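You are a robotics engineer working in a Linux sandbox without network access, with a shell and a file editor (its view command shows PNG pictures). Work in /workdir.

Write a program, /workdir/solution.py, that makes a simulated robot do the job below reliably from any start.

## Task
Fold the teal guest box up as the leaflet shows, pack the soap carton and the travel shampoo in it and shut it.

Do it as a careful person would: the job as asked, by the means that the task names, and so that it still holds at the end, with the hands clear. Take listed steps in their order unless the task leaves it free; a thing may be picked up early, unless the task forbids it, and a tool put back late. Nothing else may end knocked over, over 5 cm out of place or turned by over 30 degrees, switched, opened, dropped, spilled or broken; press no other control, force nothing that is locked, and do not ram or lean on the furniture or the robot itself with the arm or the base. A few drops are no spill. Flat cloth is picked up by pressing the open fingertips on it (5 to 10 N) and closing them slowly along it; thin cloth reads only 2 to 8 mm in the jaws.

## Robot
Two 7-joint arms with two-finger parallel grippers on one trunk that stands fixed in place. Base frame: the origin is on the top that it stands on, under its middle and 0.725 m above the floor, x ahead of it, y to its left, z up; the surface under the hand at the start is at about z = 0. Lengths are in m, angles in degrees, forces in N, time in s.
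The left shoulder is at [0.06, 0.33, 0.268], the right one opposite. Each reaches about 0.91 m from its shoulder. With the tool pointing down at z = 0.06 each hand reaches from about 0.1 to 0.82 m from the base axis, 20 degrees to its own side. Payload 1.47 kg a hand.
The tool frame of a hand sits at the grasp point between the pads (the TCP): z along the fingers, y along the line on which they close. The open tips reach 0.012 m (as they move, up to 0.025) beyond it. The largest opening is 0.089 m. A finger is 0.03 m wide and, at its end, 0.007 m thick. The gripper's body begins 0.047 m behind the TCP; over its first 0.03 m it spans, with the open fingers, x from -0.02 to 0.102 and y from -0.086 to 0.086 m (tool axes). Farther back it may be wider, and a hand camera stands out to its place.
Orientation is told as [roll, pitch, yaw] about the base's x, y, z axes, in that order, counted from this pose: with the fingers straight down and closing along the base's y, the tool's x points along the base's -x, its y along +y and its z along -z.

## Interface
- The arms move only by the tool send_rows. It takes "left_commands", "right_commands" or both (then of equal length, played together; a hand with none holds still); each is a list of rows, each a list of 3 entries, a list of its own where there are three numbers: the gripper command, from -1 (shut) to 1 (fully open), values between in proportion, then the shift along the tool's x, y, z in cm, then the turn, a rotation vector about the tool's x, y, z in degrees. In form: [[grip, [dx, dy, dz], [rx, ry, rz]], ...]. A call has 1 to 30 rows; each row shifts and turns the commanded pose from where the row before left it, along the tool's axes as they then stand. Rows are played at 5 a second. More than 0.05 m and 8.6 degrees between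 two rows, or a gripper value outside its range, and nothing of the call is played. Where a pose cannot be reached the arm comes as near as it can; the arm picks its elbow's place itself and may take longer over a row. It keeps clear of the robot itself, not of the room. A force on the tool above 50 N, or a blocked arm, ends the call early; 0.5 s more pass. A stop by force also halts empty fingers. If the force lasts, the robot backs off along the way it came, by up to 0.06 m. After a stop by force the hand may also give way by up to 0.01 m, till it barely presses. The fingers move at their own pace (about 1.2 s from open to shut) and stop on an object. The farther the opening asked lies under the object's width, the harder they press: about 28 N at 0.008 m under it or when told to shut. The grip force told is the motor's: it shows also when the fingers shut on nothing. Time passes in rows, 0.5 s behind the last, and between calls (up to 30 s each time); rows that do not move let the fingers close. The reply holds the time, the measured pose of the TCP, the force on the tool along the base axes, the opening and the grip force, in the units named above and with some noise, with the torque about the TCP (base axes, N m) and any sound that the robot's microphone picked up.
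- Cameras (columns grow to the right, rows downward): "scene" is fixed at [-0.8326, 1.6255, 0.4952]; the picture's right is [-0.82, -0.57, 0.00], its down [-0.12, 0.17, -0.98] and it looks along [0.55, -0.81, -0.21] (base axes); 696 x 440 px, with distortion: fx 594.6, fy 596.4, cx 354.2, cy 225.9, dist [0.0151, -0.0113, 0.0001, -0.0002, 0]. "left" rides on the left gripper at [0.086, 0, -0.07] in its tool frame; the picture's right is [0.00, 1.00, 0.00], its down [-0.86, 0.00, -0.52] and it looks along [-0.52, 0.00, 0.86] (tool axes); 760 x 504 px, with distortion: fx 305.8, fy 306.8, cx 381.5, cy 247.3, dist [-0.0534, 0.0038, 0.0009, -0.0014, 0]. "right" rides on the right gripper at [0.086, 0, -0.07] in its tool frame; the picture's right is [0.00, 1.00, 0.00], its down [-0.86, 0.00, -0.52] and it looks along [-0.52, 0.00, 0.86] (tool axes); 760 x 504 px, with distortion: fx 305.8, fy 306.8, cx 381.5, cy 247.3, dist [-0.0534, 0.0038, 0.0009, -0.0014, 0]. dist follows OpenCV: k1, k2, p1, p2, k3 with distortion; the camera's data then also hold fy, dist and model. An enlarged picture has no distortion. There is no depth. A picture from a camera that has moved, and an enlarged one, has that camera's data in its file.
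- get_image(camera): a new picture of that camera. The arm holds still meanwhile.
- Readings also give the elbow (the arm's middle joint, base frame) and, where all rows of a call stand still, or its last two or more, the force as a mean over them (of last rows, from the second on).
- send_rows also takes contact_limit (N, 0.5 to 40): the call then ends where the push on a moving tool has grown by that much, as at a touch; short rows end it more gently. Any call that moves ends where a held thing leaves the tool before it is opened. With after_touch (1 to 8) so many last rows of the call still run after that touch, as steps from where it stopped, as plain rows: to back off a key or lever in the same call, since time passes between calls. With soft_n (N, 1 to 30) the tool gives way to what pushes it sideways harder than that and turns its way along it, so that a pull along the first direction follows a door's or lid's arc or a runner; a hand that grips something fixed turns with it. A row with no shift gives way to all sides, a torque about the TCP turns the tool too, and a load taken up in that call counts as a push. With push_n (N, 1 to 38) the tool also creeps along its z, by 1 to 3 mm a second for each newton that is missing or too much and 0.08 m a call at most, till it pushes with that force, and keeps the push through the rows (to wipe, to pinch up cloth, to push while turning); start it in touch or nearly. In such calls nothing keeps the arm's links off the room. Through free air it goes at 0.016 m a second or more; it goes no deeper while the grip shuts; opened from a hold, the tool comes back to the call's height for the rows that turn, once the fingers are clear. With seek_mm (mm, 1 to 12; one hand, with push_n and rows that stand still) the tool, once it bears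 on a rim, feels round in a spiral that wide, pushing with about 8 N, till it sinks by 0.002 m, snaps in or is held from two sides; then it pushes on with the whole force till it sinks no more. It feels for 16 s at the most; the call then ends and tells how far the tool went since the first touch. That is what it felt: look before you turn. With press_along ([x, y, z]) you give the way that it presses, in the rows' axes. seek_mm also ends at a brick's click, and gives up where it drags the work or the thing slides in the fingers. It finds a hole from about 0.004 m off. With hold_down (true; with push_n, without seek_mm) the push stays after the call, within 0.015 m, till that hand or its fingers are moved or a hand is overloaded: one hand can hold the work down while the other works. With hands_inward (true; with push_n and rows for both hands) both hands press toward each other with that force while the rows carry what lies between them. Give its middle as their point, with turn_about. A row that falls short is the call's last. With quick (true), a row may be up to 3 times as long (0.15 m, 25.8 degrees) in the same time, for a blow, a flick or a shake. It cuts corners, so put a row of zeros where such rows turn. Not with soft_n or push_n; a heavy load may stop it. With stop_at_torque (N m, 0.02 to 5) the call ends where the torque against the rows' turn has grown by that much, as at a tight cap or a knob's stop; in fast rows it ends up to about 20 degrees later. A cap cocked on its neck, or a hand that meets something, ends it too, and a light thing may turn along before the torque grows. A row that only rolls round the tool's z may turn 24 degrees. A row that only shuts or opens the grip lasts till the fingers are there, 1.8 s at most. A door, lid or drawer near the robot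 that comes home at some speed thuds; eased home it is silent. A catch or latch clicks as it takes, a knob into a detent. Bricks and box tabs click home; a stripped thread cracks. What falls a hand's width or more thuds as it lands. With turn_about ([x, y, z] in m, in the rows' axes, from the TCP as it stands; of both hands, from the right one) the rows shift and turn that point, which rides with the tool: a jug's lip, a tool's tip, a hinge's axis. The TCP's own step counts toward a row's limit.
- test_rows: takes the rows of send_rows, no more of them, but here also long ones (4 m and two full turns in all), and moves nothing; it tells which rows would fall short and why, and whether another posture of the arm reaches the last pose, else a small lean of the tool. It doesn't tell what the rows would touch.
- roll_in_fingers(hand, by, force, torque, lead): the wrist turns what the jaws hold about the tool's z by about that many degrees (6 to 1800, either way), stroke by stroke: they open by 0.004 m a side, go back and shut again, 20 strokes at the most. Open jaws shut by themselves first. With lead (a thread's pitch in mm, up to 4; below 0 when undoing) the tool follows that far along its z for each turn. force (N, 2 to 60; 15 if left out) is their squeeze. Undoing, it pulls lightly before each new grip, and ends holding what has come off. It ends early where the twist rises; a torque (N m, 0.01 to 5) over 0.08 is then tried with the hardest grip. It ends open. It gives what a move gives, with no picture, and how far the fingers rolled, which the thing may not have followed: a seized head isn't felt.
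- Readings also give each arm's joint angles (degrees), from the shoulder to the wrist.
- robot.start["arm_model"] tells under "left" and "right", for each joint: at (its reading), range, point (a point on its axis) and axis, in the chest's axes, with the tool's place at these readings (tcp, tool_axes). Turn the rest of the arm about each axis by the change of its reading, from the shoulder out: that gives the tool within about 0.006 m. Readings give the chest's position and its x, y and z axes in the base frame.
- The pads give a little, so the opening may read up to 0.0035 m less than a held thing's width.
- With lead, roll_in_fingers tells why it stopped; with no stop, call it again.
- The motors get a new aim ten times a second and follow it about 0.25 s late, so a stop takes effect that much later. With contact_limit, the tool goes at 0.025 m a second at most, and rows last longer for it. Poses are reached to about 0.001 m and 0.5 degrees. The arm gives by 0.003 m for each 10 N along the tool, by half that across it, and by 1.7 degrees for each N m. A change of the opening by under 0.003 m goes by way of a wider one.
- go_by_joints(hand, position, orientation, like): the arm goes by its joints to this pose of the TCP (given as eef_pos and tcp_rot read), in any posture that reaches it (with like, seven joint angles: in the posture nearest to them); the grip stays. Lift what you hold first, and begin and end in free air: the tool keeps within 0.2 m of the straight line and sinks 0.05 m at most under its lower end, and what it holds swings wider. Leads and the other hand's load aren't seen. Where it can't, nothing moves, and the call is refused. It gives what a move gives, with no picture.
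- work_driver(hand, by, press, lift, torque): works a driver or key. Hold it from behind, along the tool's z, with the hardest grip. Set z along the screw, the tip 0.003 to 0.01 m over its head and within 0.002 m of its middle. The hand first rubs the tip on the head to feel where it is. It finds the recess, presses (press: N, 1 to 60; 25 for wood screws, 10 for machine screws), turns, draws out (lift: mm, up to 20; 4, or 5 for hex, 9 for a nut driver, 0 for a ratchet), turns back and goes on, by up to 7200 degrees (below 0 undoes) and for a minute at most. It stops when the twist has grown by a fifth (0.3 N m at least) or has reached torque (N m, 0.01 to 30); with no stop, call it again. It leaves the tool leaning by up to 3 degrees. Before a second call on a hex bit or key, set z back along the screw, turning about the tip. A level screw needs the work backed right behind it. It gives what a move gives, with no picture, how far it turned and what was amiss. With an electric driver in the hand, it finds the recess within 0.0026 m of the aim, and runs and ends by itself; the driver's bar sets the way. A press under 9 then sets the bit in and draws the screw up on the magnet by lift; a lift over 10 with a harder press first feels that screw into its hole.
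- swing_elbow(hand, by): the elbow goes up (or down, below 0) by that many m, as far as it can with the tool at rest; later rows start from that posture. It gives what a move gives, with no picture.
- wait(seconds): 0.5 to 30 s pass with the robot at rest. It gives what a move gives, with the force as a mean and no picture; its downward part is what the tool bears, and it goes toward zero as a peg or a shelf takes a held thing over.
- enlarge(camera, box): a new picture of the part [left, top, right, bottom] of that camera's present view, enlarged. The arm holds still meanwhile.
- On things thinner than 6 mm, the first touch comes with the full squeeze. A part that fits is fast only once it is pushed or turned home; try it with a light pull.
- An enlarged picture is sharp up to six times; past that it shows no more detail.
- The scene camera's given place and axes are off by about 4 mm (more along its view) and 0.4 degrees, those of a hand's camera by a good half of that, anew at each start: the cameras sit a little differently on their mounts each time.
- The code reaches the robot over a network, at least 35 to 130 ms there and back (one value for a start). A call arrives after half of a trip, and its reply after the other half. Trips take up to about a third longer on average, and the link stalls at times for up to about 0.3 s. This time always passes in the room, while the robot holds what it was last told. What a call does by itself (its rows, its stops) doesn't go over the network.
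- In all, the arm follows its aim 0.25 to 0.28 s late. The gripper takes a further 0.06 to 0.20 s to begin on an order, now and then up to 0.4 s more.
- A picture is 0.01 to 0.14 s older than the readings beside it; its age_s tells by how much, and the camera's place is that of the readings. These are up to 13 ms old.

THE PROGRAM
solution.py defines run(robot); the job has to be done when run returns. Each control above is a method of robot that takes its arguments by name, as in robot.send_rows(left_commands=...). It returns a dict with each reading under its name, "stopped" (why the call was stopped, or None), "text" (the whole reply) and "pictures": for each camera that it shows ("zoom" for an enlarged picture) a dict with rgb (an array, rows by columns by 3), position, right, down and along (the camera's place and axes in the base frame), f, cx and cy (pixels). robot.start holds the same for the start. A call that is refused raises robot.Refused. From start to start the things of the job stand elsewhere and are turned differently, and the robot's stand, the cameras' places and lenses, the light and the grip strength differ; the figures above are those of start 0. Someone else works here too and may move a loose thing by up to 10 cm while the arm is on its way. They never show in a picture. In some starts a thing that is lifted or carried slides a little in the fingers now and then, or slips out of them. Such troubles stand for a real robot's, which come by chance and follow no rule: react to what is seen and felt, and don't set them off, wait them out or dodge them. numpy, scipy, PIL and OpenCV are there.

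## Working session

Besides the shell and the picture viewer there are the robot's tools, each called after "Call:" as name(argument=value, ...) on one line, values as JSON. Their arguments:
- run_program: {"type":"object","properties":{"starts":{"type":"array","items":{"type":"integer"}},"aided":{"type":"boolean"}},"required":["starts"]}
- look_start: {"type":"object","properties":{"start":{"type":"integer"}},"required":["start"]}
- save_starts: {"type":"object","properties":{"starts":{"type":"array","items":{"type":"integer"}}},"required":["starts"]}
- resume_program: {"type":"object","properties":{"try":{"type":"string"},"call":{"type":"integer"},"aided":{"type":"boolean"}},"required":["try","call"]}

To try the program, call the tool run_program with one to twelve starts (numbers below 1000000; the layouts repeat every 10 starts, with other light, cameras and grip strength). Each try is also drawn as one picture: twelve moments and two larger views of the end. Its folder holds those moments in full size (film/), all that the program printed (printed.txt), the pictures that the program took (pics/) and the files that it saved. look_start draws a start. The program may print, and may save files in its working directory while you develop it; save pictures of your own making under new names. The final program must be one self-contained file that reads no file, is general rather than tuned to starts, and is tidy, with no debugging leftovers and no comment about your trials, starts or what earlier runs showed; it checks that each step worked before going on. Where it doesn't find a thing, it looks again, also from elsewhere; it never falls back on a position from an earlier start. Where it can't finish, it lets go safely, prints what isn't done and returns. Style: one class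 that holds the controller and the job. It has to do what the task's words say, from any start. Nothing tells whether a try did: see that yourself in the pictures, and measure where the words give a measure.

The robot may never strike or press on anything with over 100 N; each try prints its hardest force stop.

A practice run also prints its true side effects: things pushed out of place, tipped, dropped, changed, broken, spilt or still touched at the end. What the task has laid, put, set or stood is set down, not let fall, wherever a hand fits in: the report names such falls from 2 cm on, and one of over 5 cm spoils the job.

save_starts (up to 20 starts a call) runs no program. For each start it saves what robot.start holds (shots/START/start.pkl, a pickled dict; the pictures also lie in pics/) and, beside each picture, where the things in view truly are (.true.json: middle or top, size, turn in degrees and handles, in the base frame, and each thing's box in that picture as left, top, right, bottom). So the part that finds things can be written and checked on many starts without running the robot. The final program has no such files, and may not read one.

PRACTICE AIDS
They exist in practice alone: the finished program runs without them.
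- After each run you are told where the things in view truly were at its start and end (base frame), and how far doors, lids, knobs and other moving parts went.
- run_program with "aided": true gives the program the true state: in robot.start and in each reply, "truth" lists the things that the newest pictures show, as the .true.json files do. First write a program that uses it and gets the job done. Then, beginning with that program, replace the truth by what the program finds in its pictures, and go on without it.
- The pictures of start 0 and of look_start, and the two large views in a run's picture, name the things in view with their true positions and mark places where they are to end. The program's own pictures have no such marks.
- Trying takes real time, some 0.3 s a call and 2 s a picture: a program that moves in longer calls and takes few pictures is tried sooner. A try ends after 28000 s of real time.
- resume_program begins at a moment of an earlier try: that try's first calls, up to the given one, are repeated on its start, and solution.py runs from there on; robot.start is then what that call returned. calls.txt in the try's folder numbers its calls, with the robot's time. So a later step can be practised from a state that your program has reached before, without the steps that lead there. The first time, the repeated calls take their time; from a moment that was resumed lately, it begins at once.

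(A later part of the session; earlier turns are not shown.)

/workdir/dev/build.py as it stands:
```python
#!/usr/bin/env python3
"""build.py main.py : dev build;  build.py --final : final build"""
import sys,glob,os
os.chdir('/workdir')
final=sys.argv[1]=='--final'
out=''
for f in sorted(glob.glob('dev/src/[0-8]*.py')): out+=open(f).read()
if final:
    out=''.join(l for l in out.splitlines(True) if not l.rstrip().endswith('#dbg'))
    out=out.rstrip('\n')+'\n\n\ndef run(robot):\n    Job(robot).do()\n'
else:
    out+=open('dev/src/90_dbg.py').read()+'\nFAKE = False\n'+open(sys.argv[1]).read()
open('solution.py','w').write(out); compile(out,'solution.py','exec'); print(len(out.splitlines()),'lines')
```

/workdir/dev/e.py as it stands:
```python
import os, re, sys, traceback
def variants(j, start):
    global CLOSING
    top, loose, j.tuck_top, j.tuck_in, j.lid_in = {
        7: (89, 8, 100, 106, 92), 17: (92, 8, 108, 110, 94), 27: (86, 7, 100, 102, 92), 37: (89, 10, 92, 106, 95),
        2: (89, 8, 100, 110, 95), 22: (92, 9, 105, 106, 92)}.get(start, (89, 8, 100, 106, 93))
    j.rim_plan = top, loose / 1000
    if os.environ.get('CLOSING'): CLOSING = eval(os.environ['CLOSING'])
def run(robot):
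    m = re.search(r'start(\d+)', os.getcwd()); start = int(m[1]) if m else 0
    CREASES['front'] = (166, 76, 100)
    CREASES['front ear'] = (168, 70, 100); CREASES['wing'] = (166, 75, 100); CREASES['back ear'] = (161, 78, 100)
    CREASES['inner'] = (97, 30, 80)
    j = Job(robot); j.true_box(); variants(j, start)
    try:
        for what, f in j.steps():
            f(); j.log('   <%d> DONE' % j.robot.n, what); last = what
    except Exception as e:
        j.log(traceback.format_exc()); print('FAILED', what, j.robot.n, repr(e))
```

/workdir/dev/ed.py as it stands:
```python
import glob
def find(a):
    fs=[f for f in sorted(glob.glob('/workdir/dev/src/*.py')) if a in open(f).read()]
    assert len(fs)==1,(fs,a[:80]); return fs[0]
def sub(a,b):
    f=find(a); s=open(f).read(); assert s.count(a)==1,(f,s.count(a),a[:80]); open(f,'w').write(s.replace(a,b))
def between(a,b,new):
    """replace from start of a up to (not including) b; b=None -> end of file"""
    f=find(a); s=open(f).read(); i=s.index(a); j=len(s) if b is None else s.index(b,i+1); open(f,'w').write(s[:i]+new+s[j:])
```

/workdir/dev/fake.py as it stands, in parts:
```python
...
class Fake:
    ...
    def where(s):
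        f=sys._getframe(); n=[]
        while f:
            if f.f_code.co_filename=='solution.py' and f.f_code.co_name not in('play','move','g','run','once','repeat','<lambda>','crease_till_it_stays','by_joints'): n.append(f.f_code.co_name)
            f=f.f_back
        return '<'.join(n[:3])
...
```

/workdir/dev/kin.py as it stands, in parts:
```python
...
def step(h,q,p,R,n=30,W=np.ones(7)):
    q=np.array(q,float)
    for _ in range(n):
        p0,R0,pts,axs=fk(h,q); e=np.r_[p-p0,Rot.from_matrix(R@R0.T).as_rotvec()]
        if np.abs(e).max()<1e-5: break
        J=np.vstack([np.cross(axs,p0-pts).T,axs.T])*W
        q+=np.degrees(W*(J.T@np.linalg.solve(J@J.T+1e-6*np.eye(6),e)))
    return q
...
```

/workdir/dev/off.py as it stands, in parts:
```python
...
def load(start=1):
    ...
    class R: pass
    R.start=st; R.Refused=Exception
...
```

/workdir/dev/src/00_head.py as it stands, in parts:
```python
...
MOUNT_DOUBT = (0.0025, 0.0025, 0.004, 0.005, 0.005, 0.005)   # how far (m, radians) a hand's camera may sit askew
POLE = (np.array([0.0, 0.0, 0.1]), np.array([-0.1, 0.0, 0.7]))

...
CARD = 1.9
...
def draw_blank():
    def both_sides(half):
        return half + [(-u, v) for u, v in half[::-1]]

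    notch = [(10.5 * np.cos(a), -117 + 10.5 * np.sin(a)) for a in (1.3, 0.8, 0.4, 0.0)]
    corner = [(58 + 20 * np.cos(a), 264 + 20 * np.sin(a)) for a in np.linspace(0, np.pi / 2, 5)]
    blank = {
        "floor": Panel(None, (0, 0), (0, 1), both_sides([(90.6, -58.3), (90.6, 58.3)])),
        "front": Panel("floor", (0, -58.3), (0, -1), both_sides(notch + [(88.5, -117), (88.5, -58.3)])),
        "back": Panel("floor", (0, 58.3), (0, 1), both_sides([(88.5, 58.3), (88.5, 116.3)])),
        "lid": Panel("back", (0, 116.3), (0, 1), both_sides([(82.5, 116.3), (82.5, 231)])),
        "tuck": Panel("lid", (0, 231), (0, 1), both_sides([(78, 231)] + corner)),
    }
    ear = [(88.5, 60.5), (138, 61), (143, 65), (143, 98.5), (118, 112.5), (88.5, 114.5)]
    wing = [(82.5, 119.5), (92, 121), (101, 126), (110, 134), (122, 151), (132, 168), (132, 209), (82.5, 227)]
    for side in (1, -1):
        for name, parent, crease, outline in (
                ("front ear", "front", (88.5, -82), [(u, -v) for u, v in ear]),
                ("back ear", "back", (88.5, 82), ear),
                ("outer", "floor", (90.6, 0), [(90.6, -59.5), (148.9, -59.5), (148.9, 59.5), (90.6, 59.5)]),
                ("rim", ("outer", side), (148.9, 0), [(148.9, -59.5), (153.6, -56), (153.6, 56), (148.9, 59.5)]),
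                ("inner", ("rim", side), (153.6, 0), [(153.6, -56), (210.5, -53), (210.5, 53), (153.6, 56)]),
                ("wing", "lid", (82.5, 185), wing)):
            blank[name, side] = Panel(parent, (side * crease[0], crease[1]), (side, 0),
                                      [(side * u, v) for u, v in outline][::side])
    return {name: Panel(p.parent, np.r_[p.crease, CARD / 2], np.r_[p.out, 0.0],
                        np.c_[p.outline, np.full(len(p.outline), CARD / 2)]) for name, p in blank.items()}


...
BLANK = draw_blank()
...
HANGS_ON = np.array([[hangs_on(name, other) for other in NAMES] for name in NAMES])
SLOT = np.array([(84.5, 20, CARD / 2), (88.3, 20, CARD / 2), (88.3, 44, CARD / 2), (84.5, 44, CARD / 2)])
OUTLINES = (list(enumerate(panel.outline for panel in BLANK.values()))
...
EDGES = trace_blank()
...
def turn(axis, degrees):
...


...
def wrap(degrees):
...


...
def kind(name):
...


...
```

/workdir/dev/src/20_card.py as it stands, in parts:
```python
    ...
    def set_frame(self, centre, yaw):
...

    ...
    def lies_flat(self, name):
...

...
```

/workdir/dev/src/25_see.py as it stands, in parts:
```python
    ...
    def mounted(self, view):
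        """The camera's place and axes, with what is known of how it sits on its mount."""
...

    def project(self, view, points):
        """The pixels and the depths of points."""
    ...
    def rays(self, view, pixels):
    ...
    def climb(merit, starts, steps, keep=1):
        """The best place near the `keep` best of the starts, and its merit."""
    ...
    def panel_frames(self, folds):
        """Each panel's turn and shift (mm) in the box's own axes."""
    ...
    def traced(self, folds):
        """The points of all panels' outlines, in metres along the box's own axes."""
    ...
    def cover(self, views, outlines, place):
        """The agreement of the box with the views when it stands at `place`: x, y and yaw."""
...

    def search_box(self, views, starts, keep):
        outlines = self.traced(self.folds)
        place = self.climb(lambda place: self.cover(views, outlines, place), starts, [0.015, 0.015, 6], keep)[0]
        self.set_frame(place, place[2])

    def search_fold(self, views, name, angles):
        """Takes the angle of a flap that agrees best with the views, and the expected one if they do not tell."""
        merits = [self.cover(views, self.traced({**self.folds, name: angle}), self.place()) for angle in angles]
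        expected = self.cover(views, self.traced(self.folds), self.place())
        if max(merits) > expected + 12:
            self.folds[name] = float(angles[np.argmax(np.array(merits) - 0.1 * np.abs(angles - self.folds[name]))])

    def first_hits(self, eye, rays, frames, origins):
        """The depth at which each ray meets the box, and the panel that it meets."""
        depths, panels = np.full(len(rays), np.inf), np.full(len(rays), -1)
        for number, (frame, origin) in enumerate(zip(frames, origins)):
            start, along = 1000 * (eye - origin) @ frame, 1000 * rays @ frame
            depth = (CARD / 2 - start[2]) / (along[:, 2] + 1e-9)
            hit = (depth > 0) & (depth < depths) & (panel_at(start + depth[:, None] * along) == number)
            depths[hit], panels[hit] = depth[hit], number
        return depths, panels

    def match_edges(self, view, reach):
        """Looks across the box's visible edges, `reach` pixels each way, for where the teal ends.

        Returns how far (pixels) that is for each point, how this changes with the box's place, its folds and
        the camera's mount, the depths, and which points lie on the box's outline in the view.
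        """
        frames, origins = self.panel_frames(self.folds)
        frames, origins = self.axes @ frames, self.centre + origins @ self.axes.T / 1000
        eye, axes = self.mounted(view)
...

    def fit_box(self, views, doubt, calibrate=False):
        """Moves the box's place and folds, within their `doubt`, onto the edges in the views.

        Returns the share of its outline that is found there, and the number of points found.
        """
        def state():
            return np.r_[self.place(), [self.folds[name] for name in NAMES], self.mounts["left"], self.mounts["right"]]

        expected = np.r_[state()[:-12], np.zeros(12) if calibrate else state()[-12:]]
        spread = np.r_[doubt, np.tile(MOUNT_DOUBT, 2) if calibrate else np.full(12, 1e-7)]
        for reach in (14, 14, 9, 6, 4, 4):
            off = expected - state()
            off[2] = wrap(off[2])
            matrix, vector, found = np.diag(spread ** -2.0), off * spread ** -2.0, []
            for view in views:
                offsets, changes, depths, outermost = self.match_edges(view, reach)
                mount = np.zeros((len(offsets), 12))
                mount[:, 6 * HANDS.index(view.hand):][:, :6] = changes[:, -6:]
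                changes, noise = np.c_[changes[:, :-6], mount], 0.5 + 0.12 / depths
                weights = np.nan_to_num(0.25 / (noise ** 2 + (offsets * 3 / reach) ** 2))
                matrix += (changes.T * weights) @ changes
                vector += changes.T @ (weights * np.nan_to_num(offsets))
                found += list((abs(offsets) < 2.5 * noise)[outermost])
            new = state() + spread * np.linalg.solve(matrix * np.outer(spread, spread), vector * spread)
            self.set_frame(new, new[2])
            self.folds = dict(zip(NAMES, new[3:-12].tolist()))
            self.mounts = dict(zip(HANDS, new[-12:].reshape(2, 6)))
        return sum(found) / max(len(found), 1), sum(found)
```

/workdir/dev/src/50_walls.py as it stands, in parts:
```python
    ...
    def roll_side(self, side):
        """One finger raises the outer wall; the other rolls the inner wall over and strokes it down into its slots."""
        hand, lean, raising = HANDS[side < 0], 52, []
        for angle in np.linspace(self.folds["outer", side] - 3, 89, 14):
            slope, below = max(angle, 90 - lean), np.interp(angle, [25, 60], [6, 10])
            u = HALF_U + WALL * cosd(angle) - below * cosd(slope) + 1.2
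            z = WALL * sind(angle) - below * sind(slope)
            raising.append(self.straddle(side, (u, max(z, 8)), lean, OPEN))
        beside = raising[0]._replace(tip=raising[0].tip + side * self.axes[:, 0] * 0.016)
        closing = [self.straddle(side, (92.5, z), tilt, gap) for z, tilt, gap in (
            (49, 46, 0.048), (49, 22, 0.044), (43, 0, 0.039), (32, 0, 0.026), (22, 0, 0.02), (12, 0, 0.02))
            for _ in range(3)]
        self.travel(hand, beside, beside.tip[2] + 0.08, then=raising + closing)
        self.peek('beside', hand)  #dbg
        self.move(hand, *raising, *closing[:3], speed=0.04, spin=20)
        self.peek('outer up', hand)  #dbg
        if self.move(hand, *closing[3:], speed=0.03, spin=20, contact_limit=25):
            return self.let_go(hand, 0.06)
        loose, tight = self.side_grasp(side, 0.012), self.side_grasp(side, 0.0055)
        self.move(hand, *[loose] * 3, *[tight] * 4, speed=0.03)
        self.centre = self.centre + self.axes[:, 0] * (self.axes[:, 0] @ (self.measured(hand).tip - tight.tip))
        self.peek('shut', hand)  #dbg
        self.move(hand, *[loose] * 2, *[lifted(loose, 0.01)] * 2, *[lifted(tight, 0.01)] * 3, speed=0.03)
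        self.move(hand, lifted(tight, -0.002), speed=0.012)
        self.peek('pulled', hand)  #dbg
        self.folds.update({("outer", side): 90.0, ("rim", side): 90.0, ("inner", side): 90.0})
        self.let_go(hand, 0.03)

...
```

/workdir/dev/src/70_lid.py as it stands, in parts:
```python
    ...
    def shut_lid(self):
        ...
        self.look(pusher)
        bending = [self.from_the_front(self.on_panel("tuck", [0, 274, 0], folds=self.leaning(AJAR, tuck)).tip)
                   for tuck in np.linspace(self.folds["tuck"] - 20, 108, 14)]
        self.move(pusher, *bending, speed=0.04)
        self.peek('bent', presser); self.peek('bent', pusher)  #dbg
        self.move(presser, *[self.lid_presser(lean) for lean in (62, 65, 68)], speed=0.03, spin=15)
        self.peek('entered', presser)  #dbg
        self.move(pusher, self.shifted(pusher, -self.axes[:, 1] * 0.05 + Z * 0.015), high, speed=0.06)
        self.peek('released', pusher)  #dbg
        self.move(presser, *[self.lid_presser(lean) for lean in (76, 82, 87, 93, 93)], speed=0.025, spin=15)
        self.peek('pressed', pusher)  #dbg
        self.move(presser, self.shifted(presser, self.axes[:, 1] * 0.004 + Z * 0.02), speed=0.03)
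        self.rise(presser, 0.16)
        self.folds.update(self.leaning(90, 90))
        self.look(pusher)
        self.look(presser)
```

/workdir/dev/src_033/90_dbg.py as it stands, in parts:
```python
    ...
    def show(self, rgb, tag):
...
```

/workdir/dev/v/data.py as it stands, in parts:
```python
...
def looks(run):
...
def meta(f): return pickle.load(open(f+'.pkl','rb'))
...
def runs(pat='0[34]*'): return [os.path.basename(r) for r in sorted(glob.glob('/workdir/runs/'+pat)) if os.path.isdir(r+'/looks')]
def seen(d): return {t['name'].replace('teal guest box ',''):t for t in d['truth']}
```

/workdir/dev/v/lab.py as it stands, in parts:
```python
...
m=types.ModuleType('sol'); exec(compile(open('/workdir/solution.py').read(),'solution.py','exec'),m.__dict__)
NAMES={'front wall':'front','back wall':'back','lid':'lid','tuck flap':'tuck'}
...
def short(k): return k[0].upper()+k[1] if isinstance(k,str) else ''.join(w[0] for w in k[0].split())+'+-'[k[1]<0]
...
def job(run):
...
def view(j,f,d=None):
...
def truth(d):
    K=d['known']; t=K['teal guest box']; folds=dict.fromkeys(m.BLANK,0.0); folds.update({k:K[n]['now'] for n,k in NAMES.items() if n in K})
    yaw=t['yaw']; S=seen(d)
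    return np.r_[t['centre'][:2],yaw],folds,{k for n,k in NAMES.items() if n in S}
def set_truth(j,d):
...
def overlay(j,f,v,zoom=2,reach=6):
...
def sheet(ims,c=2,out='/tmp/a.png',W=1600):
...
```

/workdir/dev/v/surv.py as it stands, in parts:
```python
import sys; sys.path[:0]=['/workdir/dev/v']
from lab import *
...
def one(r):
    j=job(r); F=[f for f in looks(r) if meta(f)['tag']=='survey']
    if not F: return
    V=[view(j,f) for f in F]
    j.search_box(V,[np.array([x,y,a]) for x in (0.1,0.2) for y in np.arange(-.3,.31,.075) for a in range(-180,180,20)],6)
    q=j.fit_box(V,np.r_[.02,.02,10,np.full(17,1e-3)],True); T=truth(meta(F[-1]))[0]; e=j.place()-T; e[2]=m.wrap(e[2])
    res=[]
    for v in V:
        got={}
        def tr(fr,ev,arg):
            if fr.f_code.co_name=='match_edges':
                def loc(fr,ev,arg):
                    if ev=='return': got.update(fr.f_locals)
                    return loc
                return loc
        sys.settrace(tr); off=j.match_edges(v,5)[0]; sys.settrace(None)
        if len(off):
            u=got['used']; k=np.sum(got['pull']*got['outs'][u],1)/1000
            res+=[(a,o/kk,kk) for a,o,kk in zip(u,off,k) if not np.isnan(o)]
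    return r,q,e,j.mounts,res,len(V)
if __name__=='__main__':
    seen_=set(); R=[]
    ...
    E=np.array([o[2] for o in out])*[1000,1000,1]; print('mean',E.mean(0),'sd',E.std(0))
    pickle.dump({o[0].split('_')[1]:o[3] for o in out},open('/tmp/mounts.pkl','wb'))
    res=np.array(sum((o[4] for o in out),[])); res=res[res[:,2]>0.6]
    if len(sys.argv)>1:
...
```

```bash
cd /workdir/dev; python3 - <<'EOF'
from ed import *
sub("notch = [(10.5 * np.cos(a), -117 + 10.5 * np.sin(a)) for a in (1.3, 0.8, 0.4, 0.0)]","notch = [(11 * np.cos(a), -116.6 + 11 * np.sin(a)) for a in (1.3, 0.8, 0.4, 0.0)]")
sub("corner = [(58 + 20 * np.cos(a), 264 + 20 * np.sin(a))","corner = [(56.2 + 22 * np.cos(a), 262 + 22 * np.sin(a))")
sub("[(88.5, -117), (88.5, -58.3)]","[(88.5, -116.6), (88.5, -58.3)]")
sub("[(78, 231)] + corner","[(78.2, 231)] + corner")
sub("ear = [(88.5, 60.5), (138, 61), (143, 65), (143, 98.5), (118, 112.5), (88.5, 114.5)]","ear = [(88.5, 60.5), (138, 61), (142.8, 65), (142.8, 98.9), (118, 112.8), (88.5, 114.9)]")
sub("wing = [(82.5, 119.5), (92, 121), (101, 126), (110, 134), (122, 151), (132, 168), (132, 209), (82.5, 227)]","wing = [(82.5, 119.8), (92, 121.1), (101, 126), (110, 134), (122.8, 150.5), (132.3, 167.8), (132.3, 209), (82.5, 227)]")
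sub("[(90.6, -59.5), (148.9, -59.5), (148.9, 59.5), (90.6, 59.5)]","[(90.6, -59.2), (148.9, -59.2), (148.9, 59.2), (90.6, 59.2)]")
sub("[(148.9, -59.5), (153.6, -56), (153.6, 56), (148.9, 59.5)]","[(148.9, -57), (153.6, -56), (153.6, 56), (148.9, 57)]")
sub("(210.5, -53), (210.5, 53)","(210.4, -53), (210.4, 53)")
sub("SLOT = np.array([(84.5, 20, CARD / 2), (88.3, 20, CARD / 2), (88.3, 44, CARD / 2), (84.5, 44, CARD / 2)])","SLOT = np.array([(85.2, 21.5, CARD / 2), (89.4, 21.5, CARD / 2), (89.4, 44.2, CARD / 2), (85.2, 44.2, CARD / 2)])")
between("    def search_box(self","    def first_hits(",'''    def search_box(self, views, starts, keep):
        """Takes the best place near the starts, if it is clearly better than the expected one."""
        outlines = self.traced(self.folds)
        place, merit = self.climb(lambda place: self.cover(views, outlines, place), starts, [0.012, 0.012, 5], keep)
        if self.centre is None or merit > self.cover(views, outlines, self.place()) + 100:
            self.set_frame(place, place[2])

    def search_folds(self, views, before):
        """Takes the state, on the way from the folds `before` to the expected ones, that the views show."""
        shares = np.linspace(-0.1, 1.2, 27)
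        states = [{name: before[name] + share * (self.folds[name] - before[name]) for name in NAMES} for share in shares]
        merits = [self.cover(views, self.traced(folds), self.place()) for folds in states]
        self.folds = states[np.argmax(merits - 60 * np.sqrt(abs(shares - 1)))]

''')
sub('''    def fit_box(self, views, doubt, calibrate=False):''','''    def follow_box(self, views, before):
        """Brings the box's place and folds up to date; `before` are its folds before the last step."""
        expected = self.folds
        for _ in range(1 + (before != expected)):
            self.search_box(views, [self.place()], 1)
            if before != expected:
                self.folds = expected
                self.search_folds(views, before)
        doubt = [0.003, 0.003, 1.5] + [self.doubt(name) for name in NAMES]
        return self.fit_box(views, np.array(doubt))

    def doubt(self, name):
        """How far a fold may be from its expected angle."""
        if name == "floor" or kind(name) in ("outer", "rim", "inner") and name[1] in self.locked:
            return 0.01
        return 1.0 if self.lies_flat(name) else 4.0

    def fit_box(self, views, doubt, calibrate=False):''')
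EOF
python3 build.py dev/e.py; python3 v/surv.py | tail -1; cat > v/track.py <<'EOF'
import sys; sys.path[:0]=['/workdir/dev/v']
from lab import *
from multiprocessing import Pool
PEEK={'survey','pushed','swept','raised','clamped','bent','beside','outer up','shut','pulled','pressed','tuck','ajar','bending','entered','released'}
def prep(j,r,f,d,prev):
    j.mounts=pickle.load(open('/tmp/mounts.pkl','rb'))[r.split('_')[1]]
    j.centre,j.axes,j.folds=d['centre'].copy(),d['axes'],dict(d['folds'])
    before=truth(prev)[1]; before={k:before[k] if abs(before[k]-j.folds[k])>1e-6 else j.folds[k] for k in before}
    j.locked=[s for s in(1,-1) if before['inner',s]>80 and before['rim',s]>80 and before['outer',s]>80]
    for k in j.folds:
        if not isinstance(k,str) and k[1] in j.locked and k[0] in('outer','rim','inner'): j.folds[k]=before[k]=90.
    return before
def one(r):
    j=job(r); out=[]; prev=None
    for f in looks(r):
        d=meta(f)
        if d['tag'] in PEEK:
            if d['tag']=='survey': prev=d
            continue
        before=prep(j,r,f,d,prev); prev=d; prior=dict(j.folds); p0=j.place()
        t=time.process_time(); q=j.follow_box([view(j,f,d)],before); t=time.process_time()-t
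        T,F,S=truth(d); e=j.place()-T; e[2]=m.wrap(e[2]); e[:2]=1000*m.turn(m.Z,-T[2])[:2,:2]@e[:2]
        out.append(dict(f=f,tag=d['tag'],q=q,e=e,t=t,fe={k:(j.folds[k]-F[k],prior[k]-F[k]) for k in S},changed=[k for k in prior if prior[k]!=before[k]],moved=1000*np.linalg.norm((p0-T)[:2]),boxseen='teal guest box' in seen(d)))
    return out
def report(out):
    tags={}
    for o in out: tags.setdefault(o['tag'],[]).append(o)
    for t,O in tags.items():
        E=np.array([o['e'] for o in O if o['boxseen']]); 
        if not len(E): continue
        A=abs(E); q=np.array([o['q'] for o in O])
        print(f"{t[:24]:24s} n={len(O):3d} mean",np.median(E,0),'p90',np.percentile(A,90,axis=0),'max',A.max(0),f"share {np.median(q[:,0]):.2f}/{q[:,0].min():.2f} n {np.median(q[:,1]):.0f}/{q[:,1].min():.0f} t={np.mean([o['t'] for o in O]):.2f}")
        ks={}
        for o in O:
            for k,(a,b) in o['fe'].items(): ks.setdefault(m.kind(k),[]).append((abs(a),abs(b)))
        print('      ',' '.join(f"{k}:{np.percentile(np.array(v)[:,0],90):.0f}/{np.max(np.array(v)[:,0]):.0f}({np.percentile(np.array(v)[:,1],90):.0f})" for k,v in ks.items() if np.max(v)>3))
if __name__=='__main__':
    R=sum((runs(a+'*') for a in sys.argv[1:]),[])
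    out=sum(Pool(2).map(one,R,1),[]); pickle.dump(out,open('/tmp/track.pkl','wb')); report(out)
EOF
time python3 v/track.py 040
```

```text
1633 lines
mean [-0.5 -0.1 -0.3] sd [0.8 0.6 0.3]
check_item<pick          n= 38 mean [0. 0. 0.] p90 [2.3 1.8 0.4] max [3.8 2.7 0.8] share 0.74/0.00 n 6/0 t=0.07
       lid:8/9(8)
held                     n= 37 mean [0. 0. 0.] p90 [1.2 3.7 0.5] max [1.9 5.9 0.8] share 0.73/0.00 n 48/0 t=0.08
       back:4/5(0) front:3/4(0)
set_down                 n= 37 mean [0.  0.3 0. ] p90 [1.6 3.8 0.6] max [4.8 5.3 0.8] share 0.88/0.00 n 56/0 t=0.08
       back:3/4(0) front:3/3(0)
check_box<drag           n=  4 mean [ 0.3 -0.8 -0.1] p90 [0.7 1.2 0.3] max [0.9 1.3 0.3] share 0.91/0.90 n 172/140 t=0.08
       
drag                     n=  4 mean [ 0.2 -1.  -0. ] p90 [0.5 1.4 0.2] max [0.6 1.5 0.3] share 0.93/0.88 n 161/130 t=0.08
       
check_box<fold_flap      n= 61 mean [-0.5  0.4 -0.1] p90 [1.4 1.5 0.4] max [1.8 2.6 0.7] share 0.93/0.84 n 140/94 t=0.08
       
fold_flap                n= 61 mean [-0.6  0.7 -0.2] p90 [1.6 1.8 0.5] max [2.4 2.3 0.8] share 0.91/0.64 n 116/63 t=0.15
       front:1/2(10) inner:5/15(13) front ear:28/33(29) back ear:4/6(5)
check_box<pinch          n= 86 mean [-0.3  0.3 -0.1] p90 [1.8 2.  0.6] max [11.  11.5 12.9] share 0.91/0.07 n 126/4 t=0.10
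       front:2/4(0) rim:2/22(2) inner:2/41(2) front ear:2/8(0) back:1/48(1) outer:1/42(0) back ear:2/24(3) wing:1/9(0) lid:4/7(4)
carry                    n= 16 mean [-0.   0.7 -0. ] p90 [1.5 2.1 0.6] max [1.8 2.2 0.8] share 0.94/0.88 n 134/116 t=0.08
       front ear:2/3(0)
sweep_front_ear          n= 22 mean [-0.4  1.1  0. ] p90 [1.6 1.8 0.5] max [2.1 2.3 0.6] share 0.91/0.86 n 167/146 t=0.15
       front ear:8/9(7)
crease_rim               n= 22 mean [-0.4 -0.1  0.1] p90 [1.3 0.9 0.4] max [2.1 1.2 0.7] share 0.84/0.69 n 118/103 t=0.15
       rim:2/5(2) inner:4/5(4)
lock_side                n= 24 mean [-0.2  0.2  0.1] p90 [24.7  4.2  1.6] max [39.   5.3  4.8] share 0.84/0.24 n 60/12 t=0.15
       rim:53/79(53) inner:9/63(9) front ear:3/8(3) outer:10/51(11) back ear:6/9(6) back:4/4(1)
lock_walls               n=  9 mean [-0.7  0.1 -0.1] p90 [1.1 1.3 0.5] max [1.7 1.6 0.7] share 0.94/0.87 n 80/77 t=0.08
       
overview<crease_lid_flap n=  9 mean [ 0.1  2.9 -0.2] p90 [1.  4.2 0.7] max [1.5 4.4 0.7] share 0.87/0.82 n 133/104 t=0.08
       front:3/4(0) lid:3/3(0) back:4/4(0)
sweep_wing               n= 18 mean [-0.7  0.4 -0.3] p90 [1.8 1.5 0.6] max [2.  1.6 0.7] share 0.91/0.82 n 71/69 t=0.15
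       wing:9/10(9) lid:1/1(1)
crease_lid_flaps         n=  9 mean [ 0.6 -0.1 -0.2] p90 [1.5 1.7 0.4] max [1.5 2.3 0.5] share 0.96/0.94 n 68/66 t=0.15
       front:3/4(3) lid:2/2(4) back:1/1(4)
check_box<shut_lid       n=  9 mean [ 0.2  1.1 -0.2] p90 [1.3 1.7 0.5] max [1.7 1.8 0.5] share 0.94/0.92 n 68/66 t=0.08
       
shut_lid                 n= 27 mean [-0.3  0.4 -0.1] p90 [1.3 1.4 0.4] max [1.8 1.8 0.6] share 0.97/0.71 n 87/52 t=0.12
       rim:7/7(7) tuck:26/84(66) inner:7/7(7) wing:1/3(4) lid:2/4(56)
real	0m29.002s
user	0m50.631s
sys	0m3.207s
```

```bash
cd /workdir/dev; cat > v/ov.py <<'EOF'
"""ov.py [T] run:n ... overlays after the fit (or with truth: T)"""
import sys; sys.path[:0]=['/workdir/dev/v']
from track import *
A=sys.argv[1:]; T=A[0]=='T'; A=A[T:]; ims=[]
for a in A:
    r,n=a.split(':'); r=r if 'start' in r else '040_start'+r; j=job(r); L=looks(r); f=[x for x in L if int(x[-3:])==int(n)][0]; d=meta(f)
    prev=[p for p in map(meta,L[:L.index(f)]) if p['tag'] not in PEEK-{'survey'}][-1]
    before=prep(j,r,f,d,prev); v=view(j,f,d)
    if T: set_truth(j,d)
    else: print(j.follow_box([v],before))
    P,F,S=truth(d); print(a,d['tag'],(j.place()-P)*[1000,1000,1],' '.join(f'{short(k)}={j.folds[k]:.0f}/{F[k]:.0f}' for k in m.NAMES if abs(F[k])+abs(j.folds[k])>2))
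    ims.append(overlay(j,f,v,2 if len(A)<3 else 1.05))
sheet(ims,1 if len(A)<3 else 2)
EOF
python3 v/ov.py T 3:392 3:396
```

```text
3:392 set_down [0. 0. 0.] Fr=84/84 Ba=88/88 Li=-41/-41 Tu=-1/-1 fe+=90/90 be+=90/90 o+=90/90 r+=89/89 i+=91/91 fe-=90/90 be-=90/90 o-=90/90 r-=88/88 i-=92/92
3:396 overview<crease_lid_flaps [0. 0. 0.] Fr=84/84 Ba=88/88 Li=-41/-41 Tu=-1/-1 fe+=90/90 be+=90/90 o+=90/90 r+=89/89 i+=91/91 fe-=90/90 be-=90/90 o-=90/90 r-=88/88 i-=92/92
```

View /tmp/a.png

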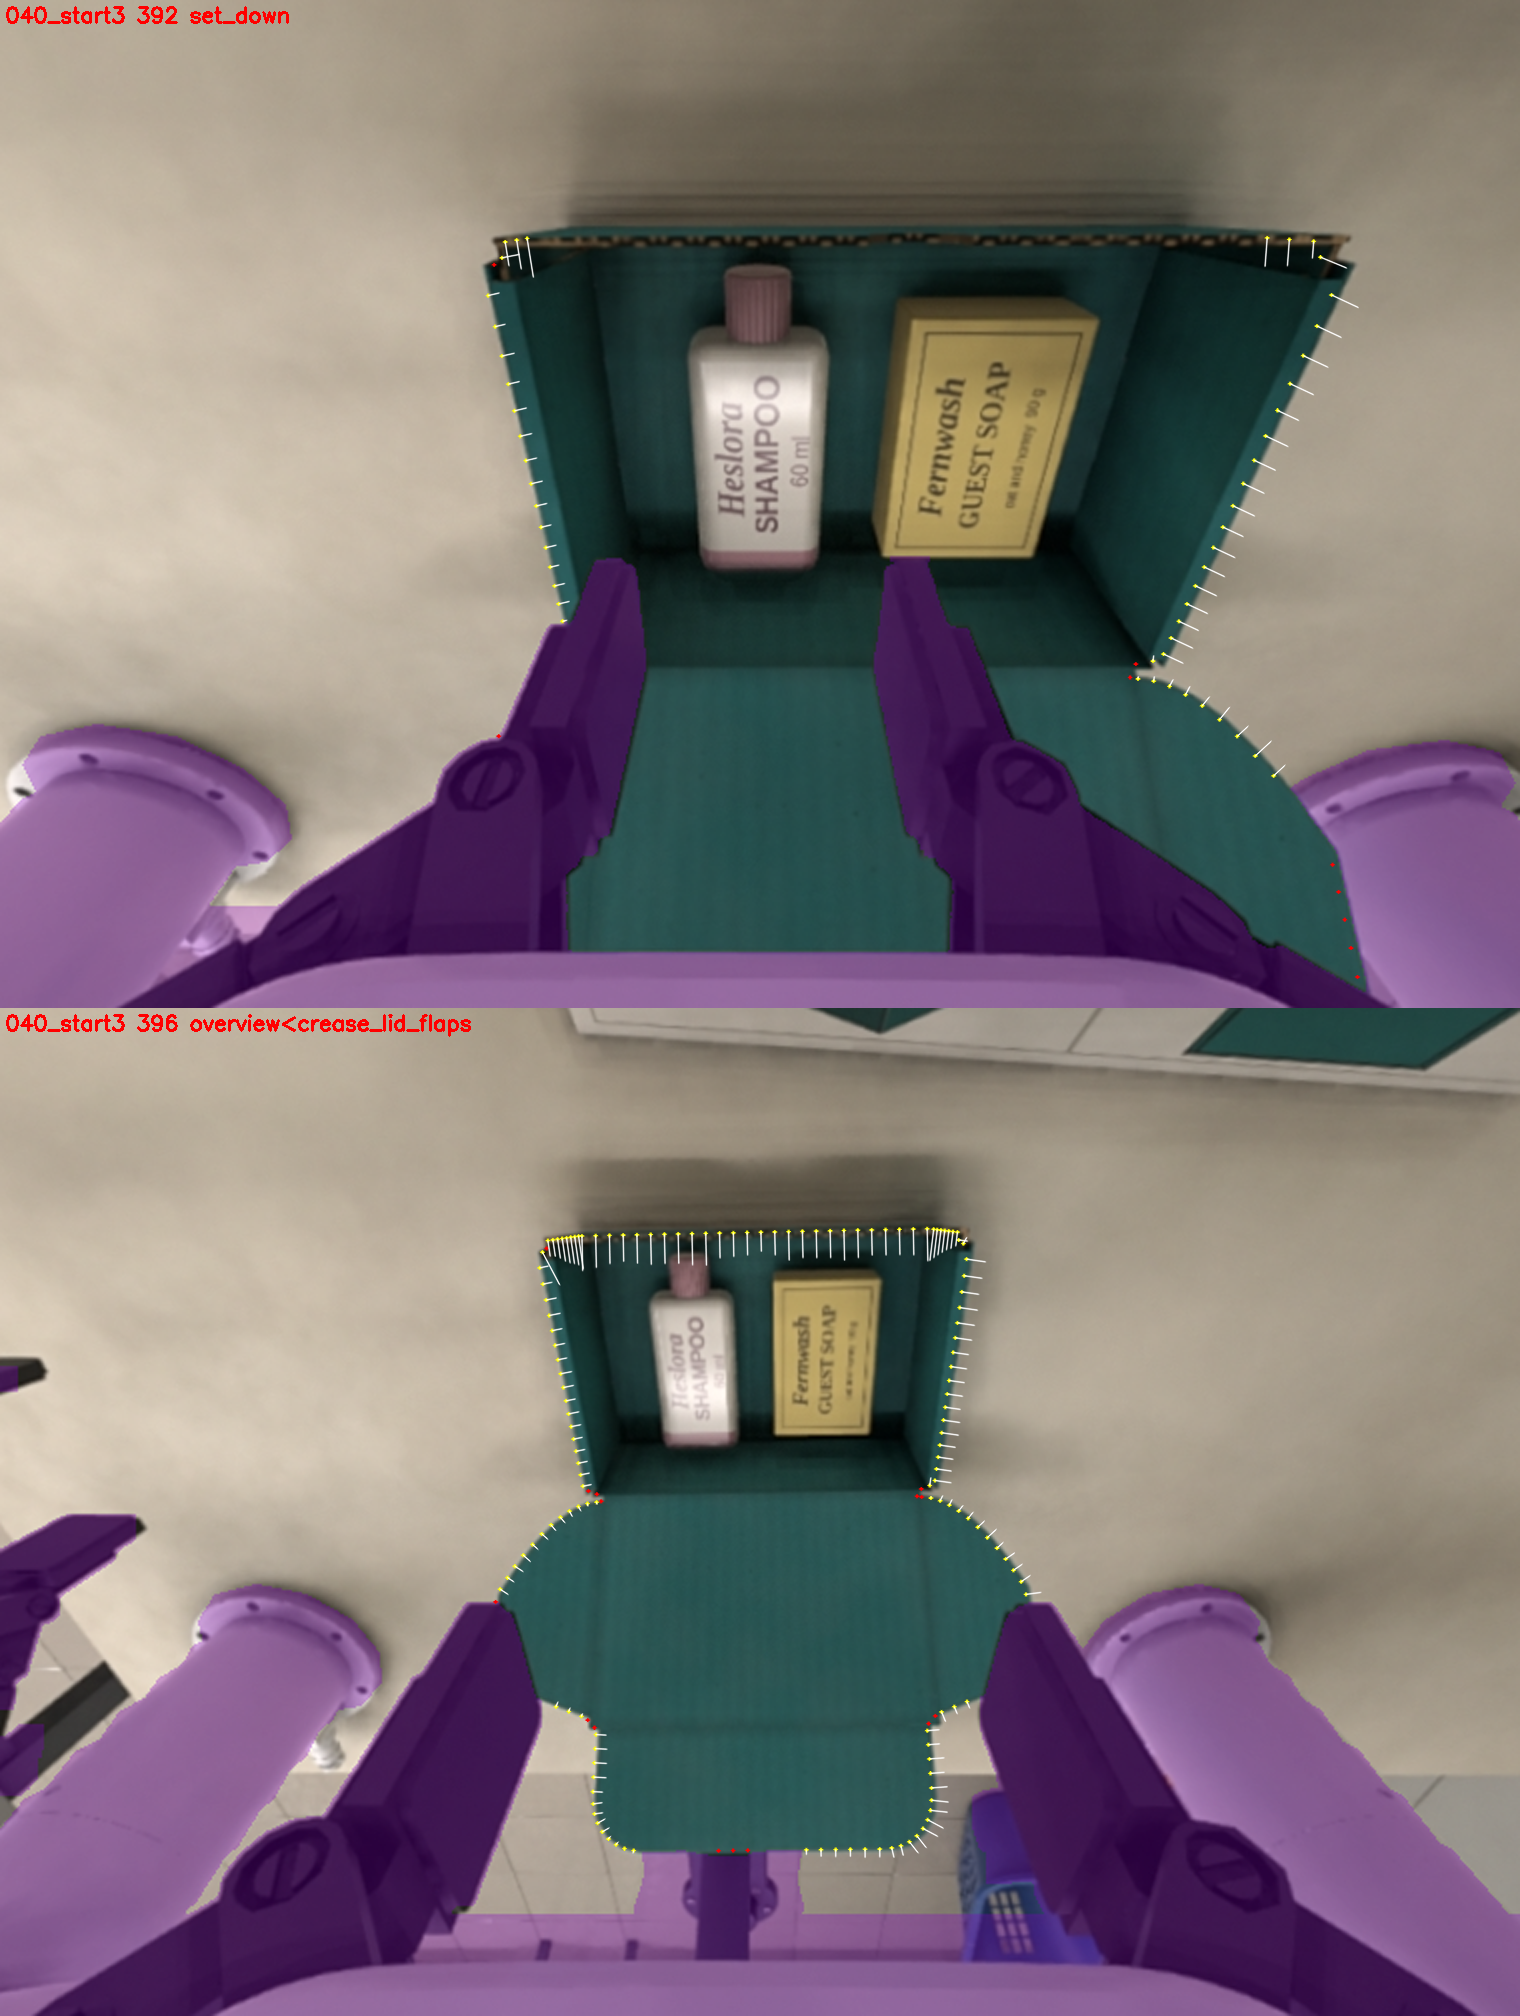

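```bash
cd /workdir/dev; python3 - <<'EOF'
from ed import *
between("    def match_edges(self","    def follow_box(",'''    def visible_edges(self, view, frames, origins):
        """Where teal should end in a view: points, their panels, the ways across, and which are on the outline.

        It ends at the outline of a face and, where a brown cut edge lies before more card, at that edge's far side.
        """
        eye, own = self.mounted(view)[0], frames[EDGES.panel]
        outs, faces = np.einsum("nij,nj->ni", own, EDGES.out), own[:, :, 2]
        points = np.einsum("nij,nj->ni", own, EDGES.point) / 1000 + origins[EDGES.panel]
        points += outs * ~EDGES.cut[:, None] * CARD / 2000
        sight = (eye - points) / np.linalg.norm(eye - points, axis=1)[:, None]
        facing, cut_shows = np.sum(faces * sight, axis=1), EDGES.cut & (np.sum(outs * sight, axis=1) > 0.4)
        faces = faces * np.sign(facing)[:, None] * CARD / 2000
        pixels, depths = self.project(view, points)
        across = (self.project(view, points + np.cross(faces, outs))[0] - pixels)[:, ::-1] * [1, -1]
        outward = np.where(cut_shows[:, None], -faces, 0.001 * outs)
        across *= np.sign(np.sum(across * (self.project(view, points + outward)[0] - pixels), axis=1))[:, None]
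        across /= np.linalg.norm(across, axis=1)[:, None] + 1e-9
        near, far = (self.project(view, points + side * faces)[0] for side in (1, -1))
        before, inside = self.first_hits(eye, self.rays(view, near - 3 * across), frames, origins)
        behind = self.first_hits(eye, self.rays(view, far + 3 * across), frames, origins)[0]
        outermost = np.isinf(behind)
        on_card = cut_shows & ~outermost & (behind > depths + 0.004) & (before > depths - 0.004)
        at_face = (inside == EDGES.panel) & (abs(facing) > 0.15) & (outermost | on_card)
        return (np.r_[(points + faces)[at_face], (points - faces)[on_card]], np.r_[EDGES.panel[at_face], EDGES.panel[on_card]],
                np.r_[across[at_face], -across[on_card]], np.r_[outermost[at_face], outermost[on_card]])

    @staticmethod
    def end_of_teal(view, pixels, across, reach):
        """How far from each pixel, along `across` and within `reach`, the teal falls off; NaN if it does not."""
        steps = np.arange(-reach - 1, reach + 2)
        lines = np.float32(pixels[:, None] + steps[:, None] * across[:, None])
        slopes = cv2.remap(view.slopes, lines, None, cv2.INTER_LINEAR)
        covered = cv2.remap(np.uint8(view.hidden), np.float32(lines + 3 * across[:, None]), None, cv2.INTER_NEAREST)
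        falls = -np.einsum("nsi,ni->ns", slopes, across)
        aslant = abs(np.einsum("nsi,ni->ns", slopes, across[:, ::-1] * [1, -1]))
        before, peak, after = falls[:, :-2], falls[:, 1:-1], falls[:, 2:]
        merit = (peak - aslant[:, 1:-1]) * ((peak >= before) & (peak > after) & (covered[:, 1:-1] == 0))
        best = np.arange(len(pixels)), np.argmax(merit * (1 - 0.5 * abs(steps[1:-1]) / reach), axis=1)
        offsets = steps[1:-1][best[1]] + ((after - before) / (4 * peak - 2 * before - 2 * after + 1e-9))[best]
        return np.where(merit[best] > 0.08, offsets, np.nan)

    def match_edges(self, view, reach):
        """For points on the box's edges: how many pixels off the view has them, and how they move with the box's
        place, its folds and the camera's mount. Also their depths, and which of them lie on the box's outline."""
        frames, origins = self.panel_frames(self.folds)
        frames, origins = self.axes @ frames, self.centre + origins @ self.axes.T / 1000
        points, panels, across, outermost = self.visible_edges(view, frames, origins)
        pixels, depths = self.project(view, points)
        used = np.flatnonzero((depths > 0.03) & np.all((pixels > 4) & (pixels + 5 < view.hidden.shape[::-1]), axis=1))
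        used = used[~view.hidden[tuple(np.int32(pixels + 3 * across)[used].T[::-1])]]
        points, panels, across, outermost, pixels, depths = (
            values[used] for values in (points, panels, across, outermost, pixels, depths))
        offsets = self.end_of_teal(view, pixels, across, reach) if len(used) else np.zeros(0)
        eye, axes = self.mounted(view)
        lens_axes = view.lens @ axes
        pull = (across @ lens_axes[:2] - np.outer(np.sum(across * pixels, axis=1), lens_axes[2])) / depths[:, None]
        pivots = np.einsum("nij,nj->ni", frames, [panel.crease for panel in BLANK.values()]) / 1000 + origins
        hinges = np.einsum("nij,nj->ni", frames, np.cross([panel.out for panel in BLANK.values()], Z))
        by_fold = np.einsum("nki,ni->nk", np.cross(hinges, points[:, None] - pivots), pull) * HANGS_ON[panels]
        changes = np.c_[pull[:, :2], np.radians(np.cross(points - self.centre, pull)[:, 2]), np.radians(by_fold),
                        -pull @ axes.T, -np.cross(points - eye, pull) @ axes.T]
        return offsets, changes, depths, outermost

''')
sub('''        return self.fit_box(views, np.array(doubt))
''','''        mounts, found = self.mounts, self.fit_box(views, np.array(doubt), NUIS)
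        self.mounts = mounts
        return found
''')
sub("def fit_box(self, views, doubt, calibrate=False):","def fit_box(self, views, doubt, mount_doubt):")
sub('''        expected = np.r_[state()[:-12], np.zeros(12) if calibrate else state()[-12:]]
        spread = np.r_[doubt, np.tile(MOUNT_DOUBT, 2) if calibrate else np.full(12, 1e-7)]
''','''        expected, spread = state(), np.r_[doubt, mount_doubt * np.tile(MOUNT_DOUBT, 2)]
''')
sub("        return 1.0 if self.lies_flat(name) else 4.0","        return 1.0 if self.lies_flat(name) else 1.5 if self.locked and name in (\"front\", \"back\") else 4.0")
sub("POLE = (np.array","NUIS = float(__import__('os').environ.get('NUIS', 0.2))  #dbg\nPOLE = (np.array")
EOF
python3 build.py dev/e.py; sed -i 's/np.full(17,1e-3)\],True)/np.full(17,1e-3)],1.0)/' v/surv.py; python3 - <<'EOF'
s=open('/workdir/dev/v/surv.py').read()
i=s.index('    for v in V:'); k=s.index('    return r,q')
s=s[:i]+s[k:]
s=s[:s.index('    res=np.array(sum')]
open('/workdir/dev/v/surv.py','w').write(s)
EOF
python3 v/surv.py | tail -1; for n in 0.001 0.2; do NUIS=$n python3 v/track.py 040 | cut -c1-130 | grep -v "^ *$"; done
```

```text
1648 lines
mean [-0.5 -0.1 -0.2] sd [0.8 0.6 0.3]
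check_item<pick          n= 38 mean [0. 0. 0.] p90 [3.5 1.9 0.4] max [5.  2.8 0.8] share 0.77/0.00 n 6/0 t=0.07
       lid:8/9(8)
held                     n= 37 mean [0. 0. 0.] p90 [1.5 1.1 0.5] max [1.8 1.7 0.7] share 0.59/0.00 n 38/0 t=0.08
set_down                 n= 37 mean [0. 0. 0.] p90 [1.4 1.4 0.5] max [5.8 2.3 0.7] share 0.65/0.00 n 43/0 t=0.08
check_box<drag           n=  4 mean [ 0.3 -0.9 -0.1] p90 [0.6 1.2 0.3] max [0.7 1.3 0.4] share 0.91/0.90 n 171/143 t=0.08
drag                     n=  4 mean [ 0.1 -1.  -0. ] p90 [0.4 1.5 0.2] max [0.5 1.5 0.3] share 0.94/0.89 n 161/129 t=0.08
check_box<fold_flap      n= 61 mean [-0.5  0.6 -0.1] p90 [1.2 1.6 0.5] max [2.  2.8 0.7] share 0.93/0.86 n 138/95 t=0.08
fold_flap                n= 61 mean [-0.5  1.  -0.1] p90 [2.3 2.  0.7] max [3.2 2.9 1.1] share 0.90/0.76 n 113/57 t=0.15
       front ear:28/33(29) back ear:4/6(5) front:1/2(10) inner:6/13(13)
check_box<pinch          n= 86 mean [-0.5  0.4 -0.1] p90 [1.8 2.2 0.6] max [11.1 16.   9.6] share 0.87/0.24 n 126/12 t=0.10
       front ear:2/8(0) outer:1/43(0) rim:2/22(2) back ear:2/24(3) inner:2/41(2) back:1/43(1) lid:4/6(4) wing:1/8(0)
carry                    n= 16 mean [-0.1  1.3  0.1] p90 [1.2 2.7 0.6] max [1.5 3.  0.7] share 0.93/0.80 n 134/114 t=0.08
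sweep_front_ear          n= 22 mean [-0.5  1.4  0.1] p90 [1.6 2.1 0.5] max [1.9 2.6 0.6] share 0.90/0.79 n 166/139 t=0.15
       front ear:5/6(7)
crease_rim               n= 22 mean [-0.4  0.4  0.1] p90 [1.2 1.3 0.4] max [2.2 2.6 0.7] share 0.86/0.72 n 134/109 t=0.15
       rim:2/5(2) back ear:1/3(0) inner:4/5(4)
lock_side                n= 24 mean [-0.2  1.3 -0. ] p90 [23.1  3.9  2.2] max [37.2  5.6  6.9] share 0.66/0.17 n 40/10 t=0.15
       outer:11/50(11) rim:53/74(53) back ear:6/8(6) inner:9/63(9) front ear:3/8(3) back:5/6(1)
lock_walls               n=  9 mean [-1.2  0.3 -0.1] p90 [1.4 1.4 0.5] max [1.5 1.9 0.8] share 0.79/0.74 n 79/75 t=0.08
overview<crease_lid_flap n=  9 mean [ 0.1  3.2 -0.1] p90 [1.  5.  0.6] max [1.5 5.2 0.7] share 0.86/0.75 n 107/91 t=0.08
       lid:3/3(0) back:4/4(0)
sweep_wing               n= 18 mean [-0.7  0.6 -0.3] p90 [2.1 1.6 0.5] max [2.1 1.8 0.6] share 0.88/0.79 n 71/69 t=0.15
       wing:9/10(9) lid:1/2(1) front ear:6/7(0)
crease_lid_flaps         n=  9 mean [ 0.4 -1.  -0.2] p90 [2.  2.7 0.5] max [2.  3.3 0.6] share 0.97/0.95 n 56/55 t=0.15
       lid:4/4(4) back:3/3(4) front:3/4(3)
check_box<shut_lid       n=  9 mean [ 0.2  2.1 -0.2] p90 [1.4 2.8 0.4] max [1.8 2.8 0.5] share 0.95/0.92 n 69/67 t=0.08
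shut_lid                 n= 27 mean [-0.1  0.8 -0.2] p90 [1.4 2.1 0.4] max [1.5 2.6 0.6] share 0.96/0.76 n 85/19 t=0.13
       tuck:26/85(66) wing:1/3(4) lid:2/3(56) rim:7/7(7) inner:7/7(7)
check_item<pick          n= 38 mean [0. 0. 0.] p90 [2.5 1.6 0.4] max [4.1 2.6 0.7] share 0.77/0.00 n 6/0 t=0.07
       lid:8/9(8)
held                     n= 37 mean [0. 0. 0.] p90 [1.1 1.  0.4] max [1.7 1.5 0.6] share 0.60/0.00 n 38/0 t=0.07
set_down                 n= 37 mean [0. 0. 0.] p90 [1.4 1.5 0.5] max [5.1 3.  0.7] share 0.65/0.00 n 43/0 t=0.08
check_box<drag           n=  4 mean [ 0.3 -0.9 -0.1] p90 [0.5 1.2 0.3] max [0.6 1.3 0.4] share 0.92/0.90 n 172/143 t=0.08
drag                     n=  4 mean [ 0.1 -1.  -0. ] p90 [0.5 1.4 0.2] max [0.6 1.5 0.3] share 0.94/0.92 n 162/129 t=0.08
check_box<fold_flap      n= 61 mean [-0.5  0.5 -0.1] p90 [1.1 1.6 0.5] max [2.  2.7 0.7] share 0.94/0.90 n 138/95 t=0.08
fold_flap                n= 61 mean [-0.6  1.  -0.1] p90 [2.1 1.9 0.7] max [2.9 2.6 1. ] share 0.91/0.77 n 113/57 t=0.15
       front ear:28/33(29) back ear:4/6(5) front:1/1(10) inner:6/13(13)
check_box<pinch          n= 86 mean [-0.4  0.4 -0.1] p90 [1.8 2.1 0.6] max [11.6 15.9  9.7] share 0.88/0.24 n 127/12 t=0.10
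       outer:1/43(0) front ear:3/8(0) rim:2/22(2) back ear:2/24(3) back:1/43(1) inner:2/41(2) wing:1/8(0) lid:4/6(4)
carry                    n= 16 mean [-0.   1.3  0.1] p90 [1.2 2.9 0.6] max [1.6 3.  0.7] share 0.94/0.85 n 136/113 t=0.08
sweep_front_ear          n= 22 mean [-0.5  1.5  0.1] p90 [1.6 2.2 0.5] max [1.8 2.7 0.6] share 0.90/0.78 n 166/138 t=0.15
       front ear:5/6(7)
crease_rim               n= 22 mean [-0.4  0.4  0.1] p90 [1.2 1.4 0.4] max [2.3 2.8 0.7] share 0.86/0.71 n 136/111 t=0.15
       rim:2/5(2) inner:4/5(4)
lock_side                n= 24 mean [-0.3  1.3 -0. ] p90 [24.   4.2  2.2] max [37.2  5.6  6.3] share 0.67/0.12 n 40/8 t=0.14
       outer:11/50(11) front ear:3/8(3) rim:53/74(53) back ear:6/8(6) inner:9/63(9) back:5/9(1)
lock_walls               n=  9 mean [-1.1  0.3 -0.1] p90 [1.4 1.4 0.5] max [1.4 1.8 0.8] share 0.79/0.74 n 80/76 t=0.08
overview<crease_lid_flap n=  9 mean [ 0.1  3.5 -0.1] p90 [0.9 4.8 0.6] max [1.4 5.1 0.7] share 0.86/0.75 n 131/91 t=0.08
       back:3/4(0)
sweep_wing               n= 18 mean [-0.6  0.5 -0.3] p90 [2.  1.6 0.5] max [2.  1.7 0.6] share 0.89/0.80 n 71/68 t=0.14
       wing:9/10(9) lid:1/2(1) front ear:6/6(0)
crease_lid_flaps         n=  9 mean [ 0.3 -0.7 -0.2] p90 [1.8 2.2 0.5] max [1.9 2.8 0.6] share 0.96/0.95 n 56/55 t=0.14
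       lid:4/4(4) front:3/4(3) back:3/3(4)
check_box<shut_lid       n=  9 mean [ 0.2  2.1 -0.2] p90 [1.4 2.7 0.4] max [1.7 2.8 0.5] share 0.95/0.92 n 69/67 t=0.08
shut_lid                 n= 27 mean [-0.1  1.  -0.2] p90 [1.3 2.1 0.4] max [1.4 2.8 0.6] share 0.96/0.76 n 85/19 t=0.12
       wing:1/3(4) tuck:26/85(66) rim:7/7(7) inner:7/7(7) lid:2/3(56)
```

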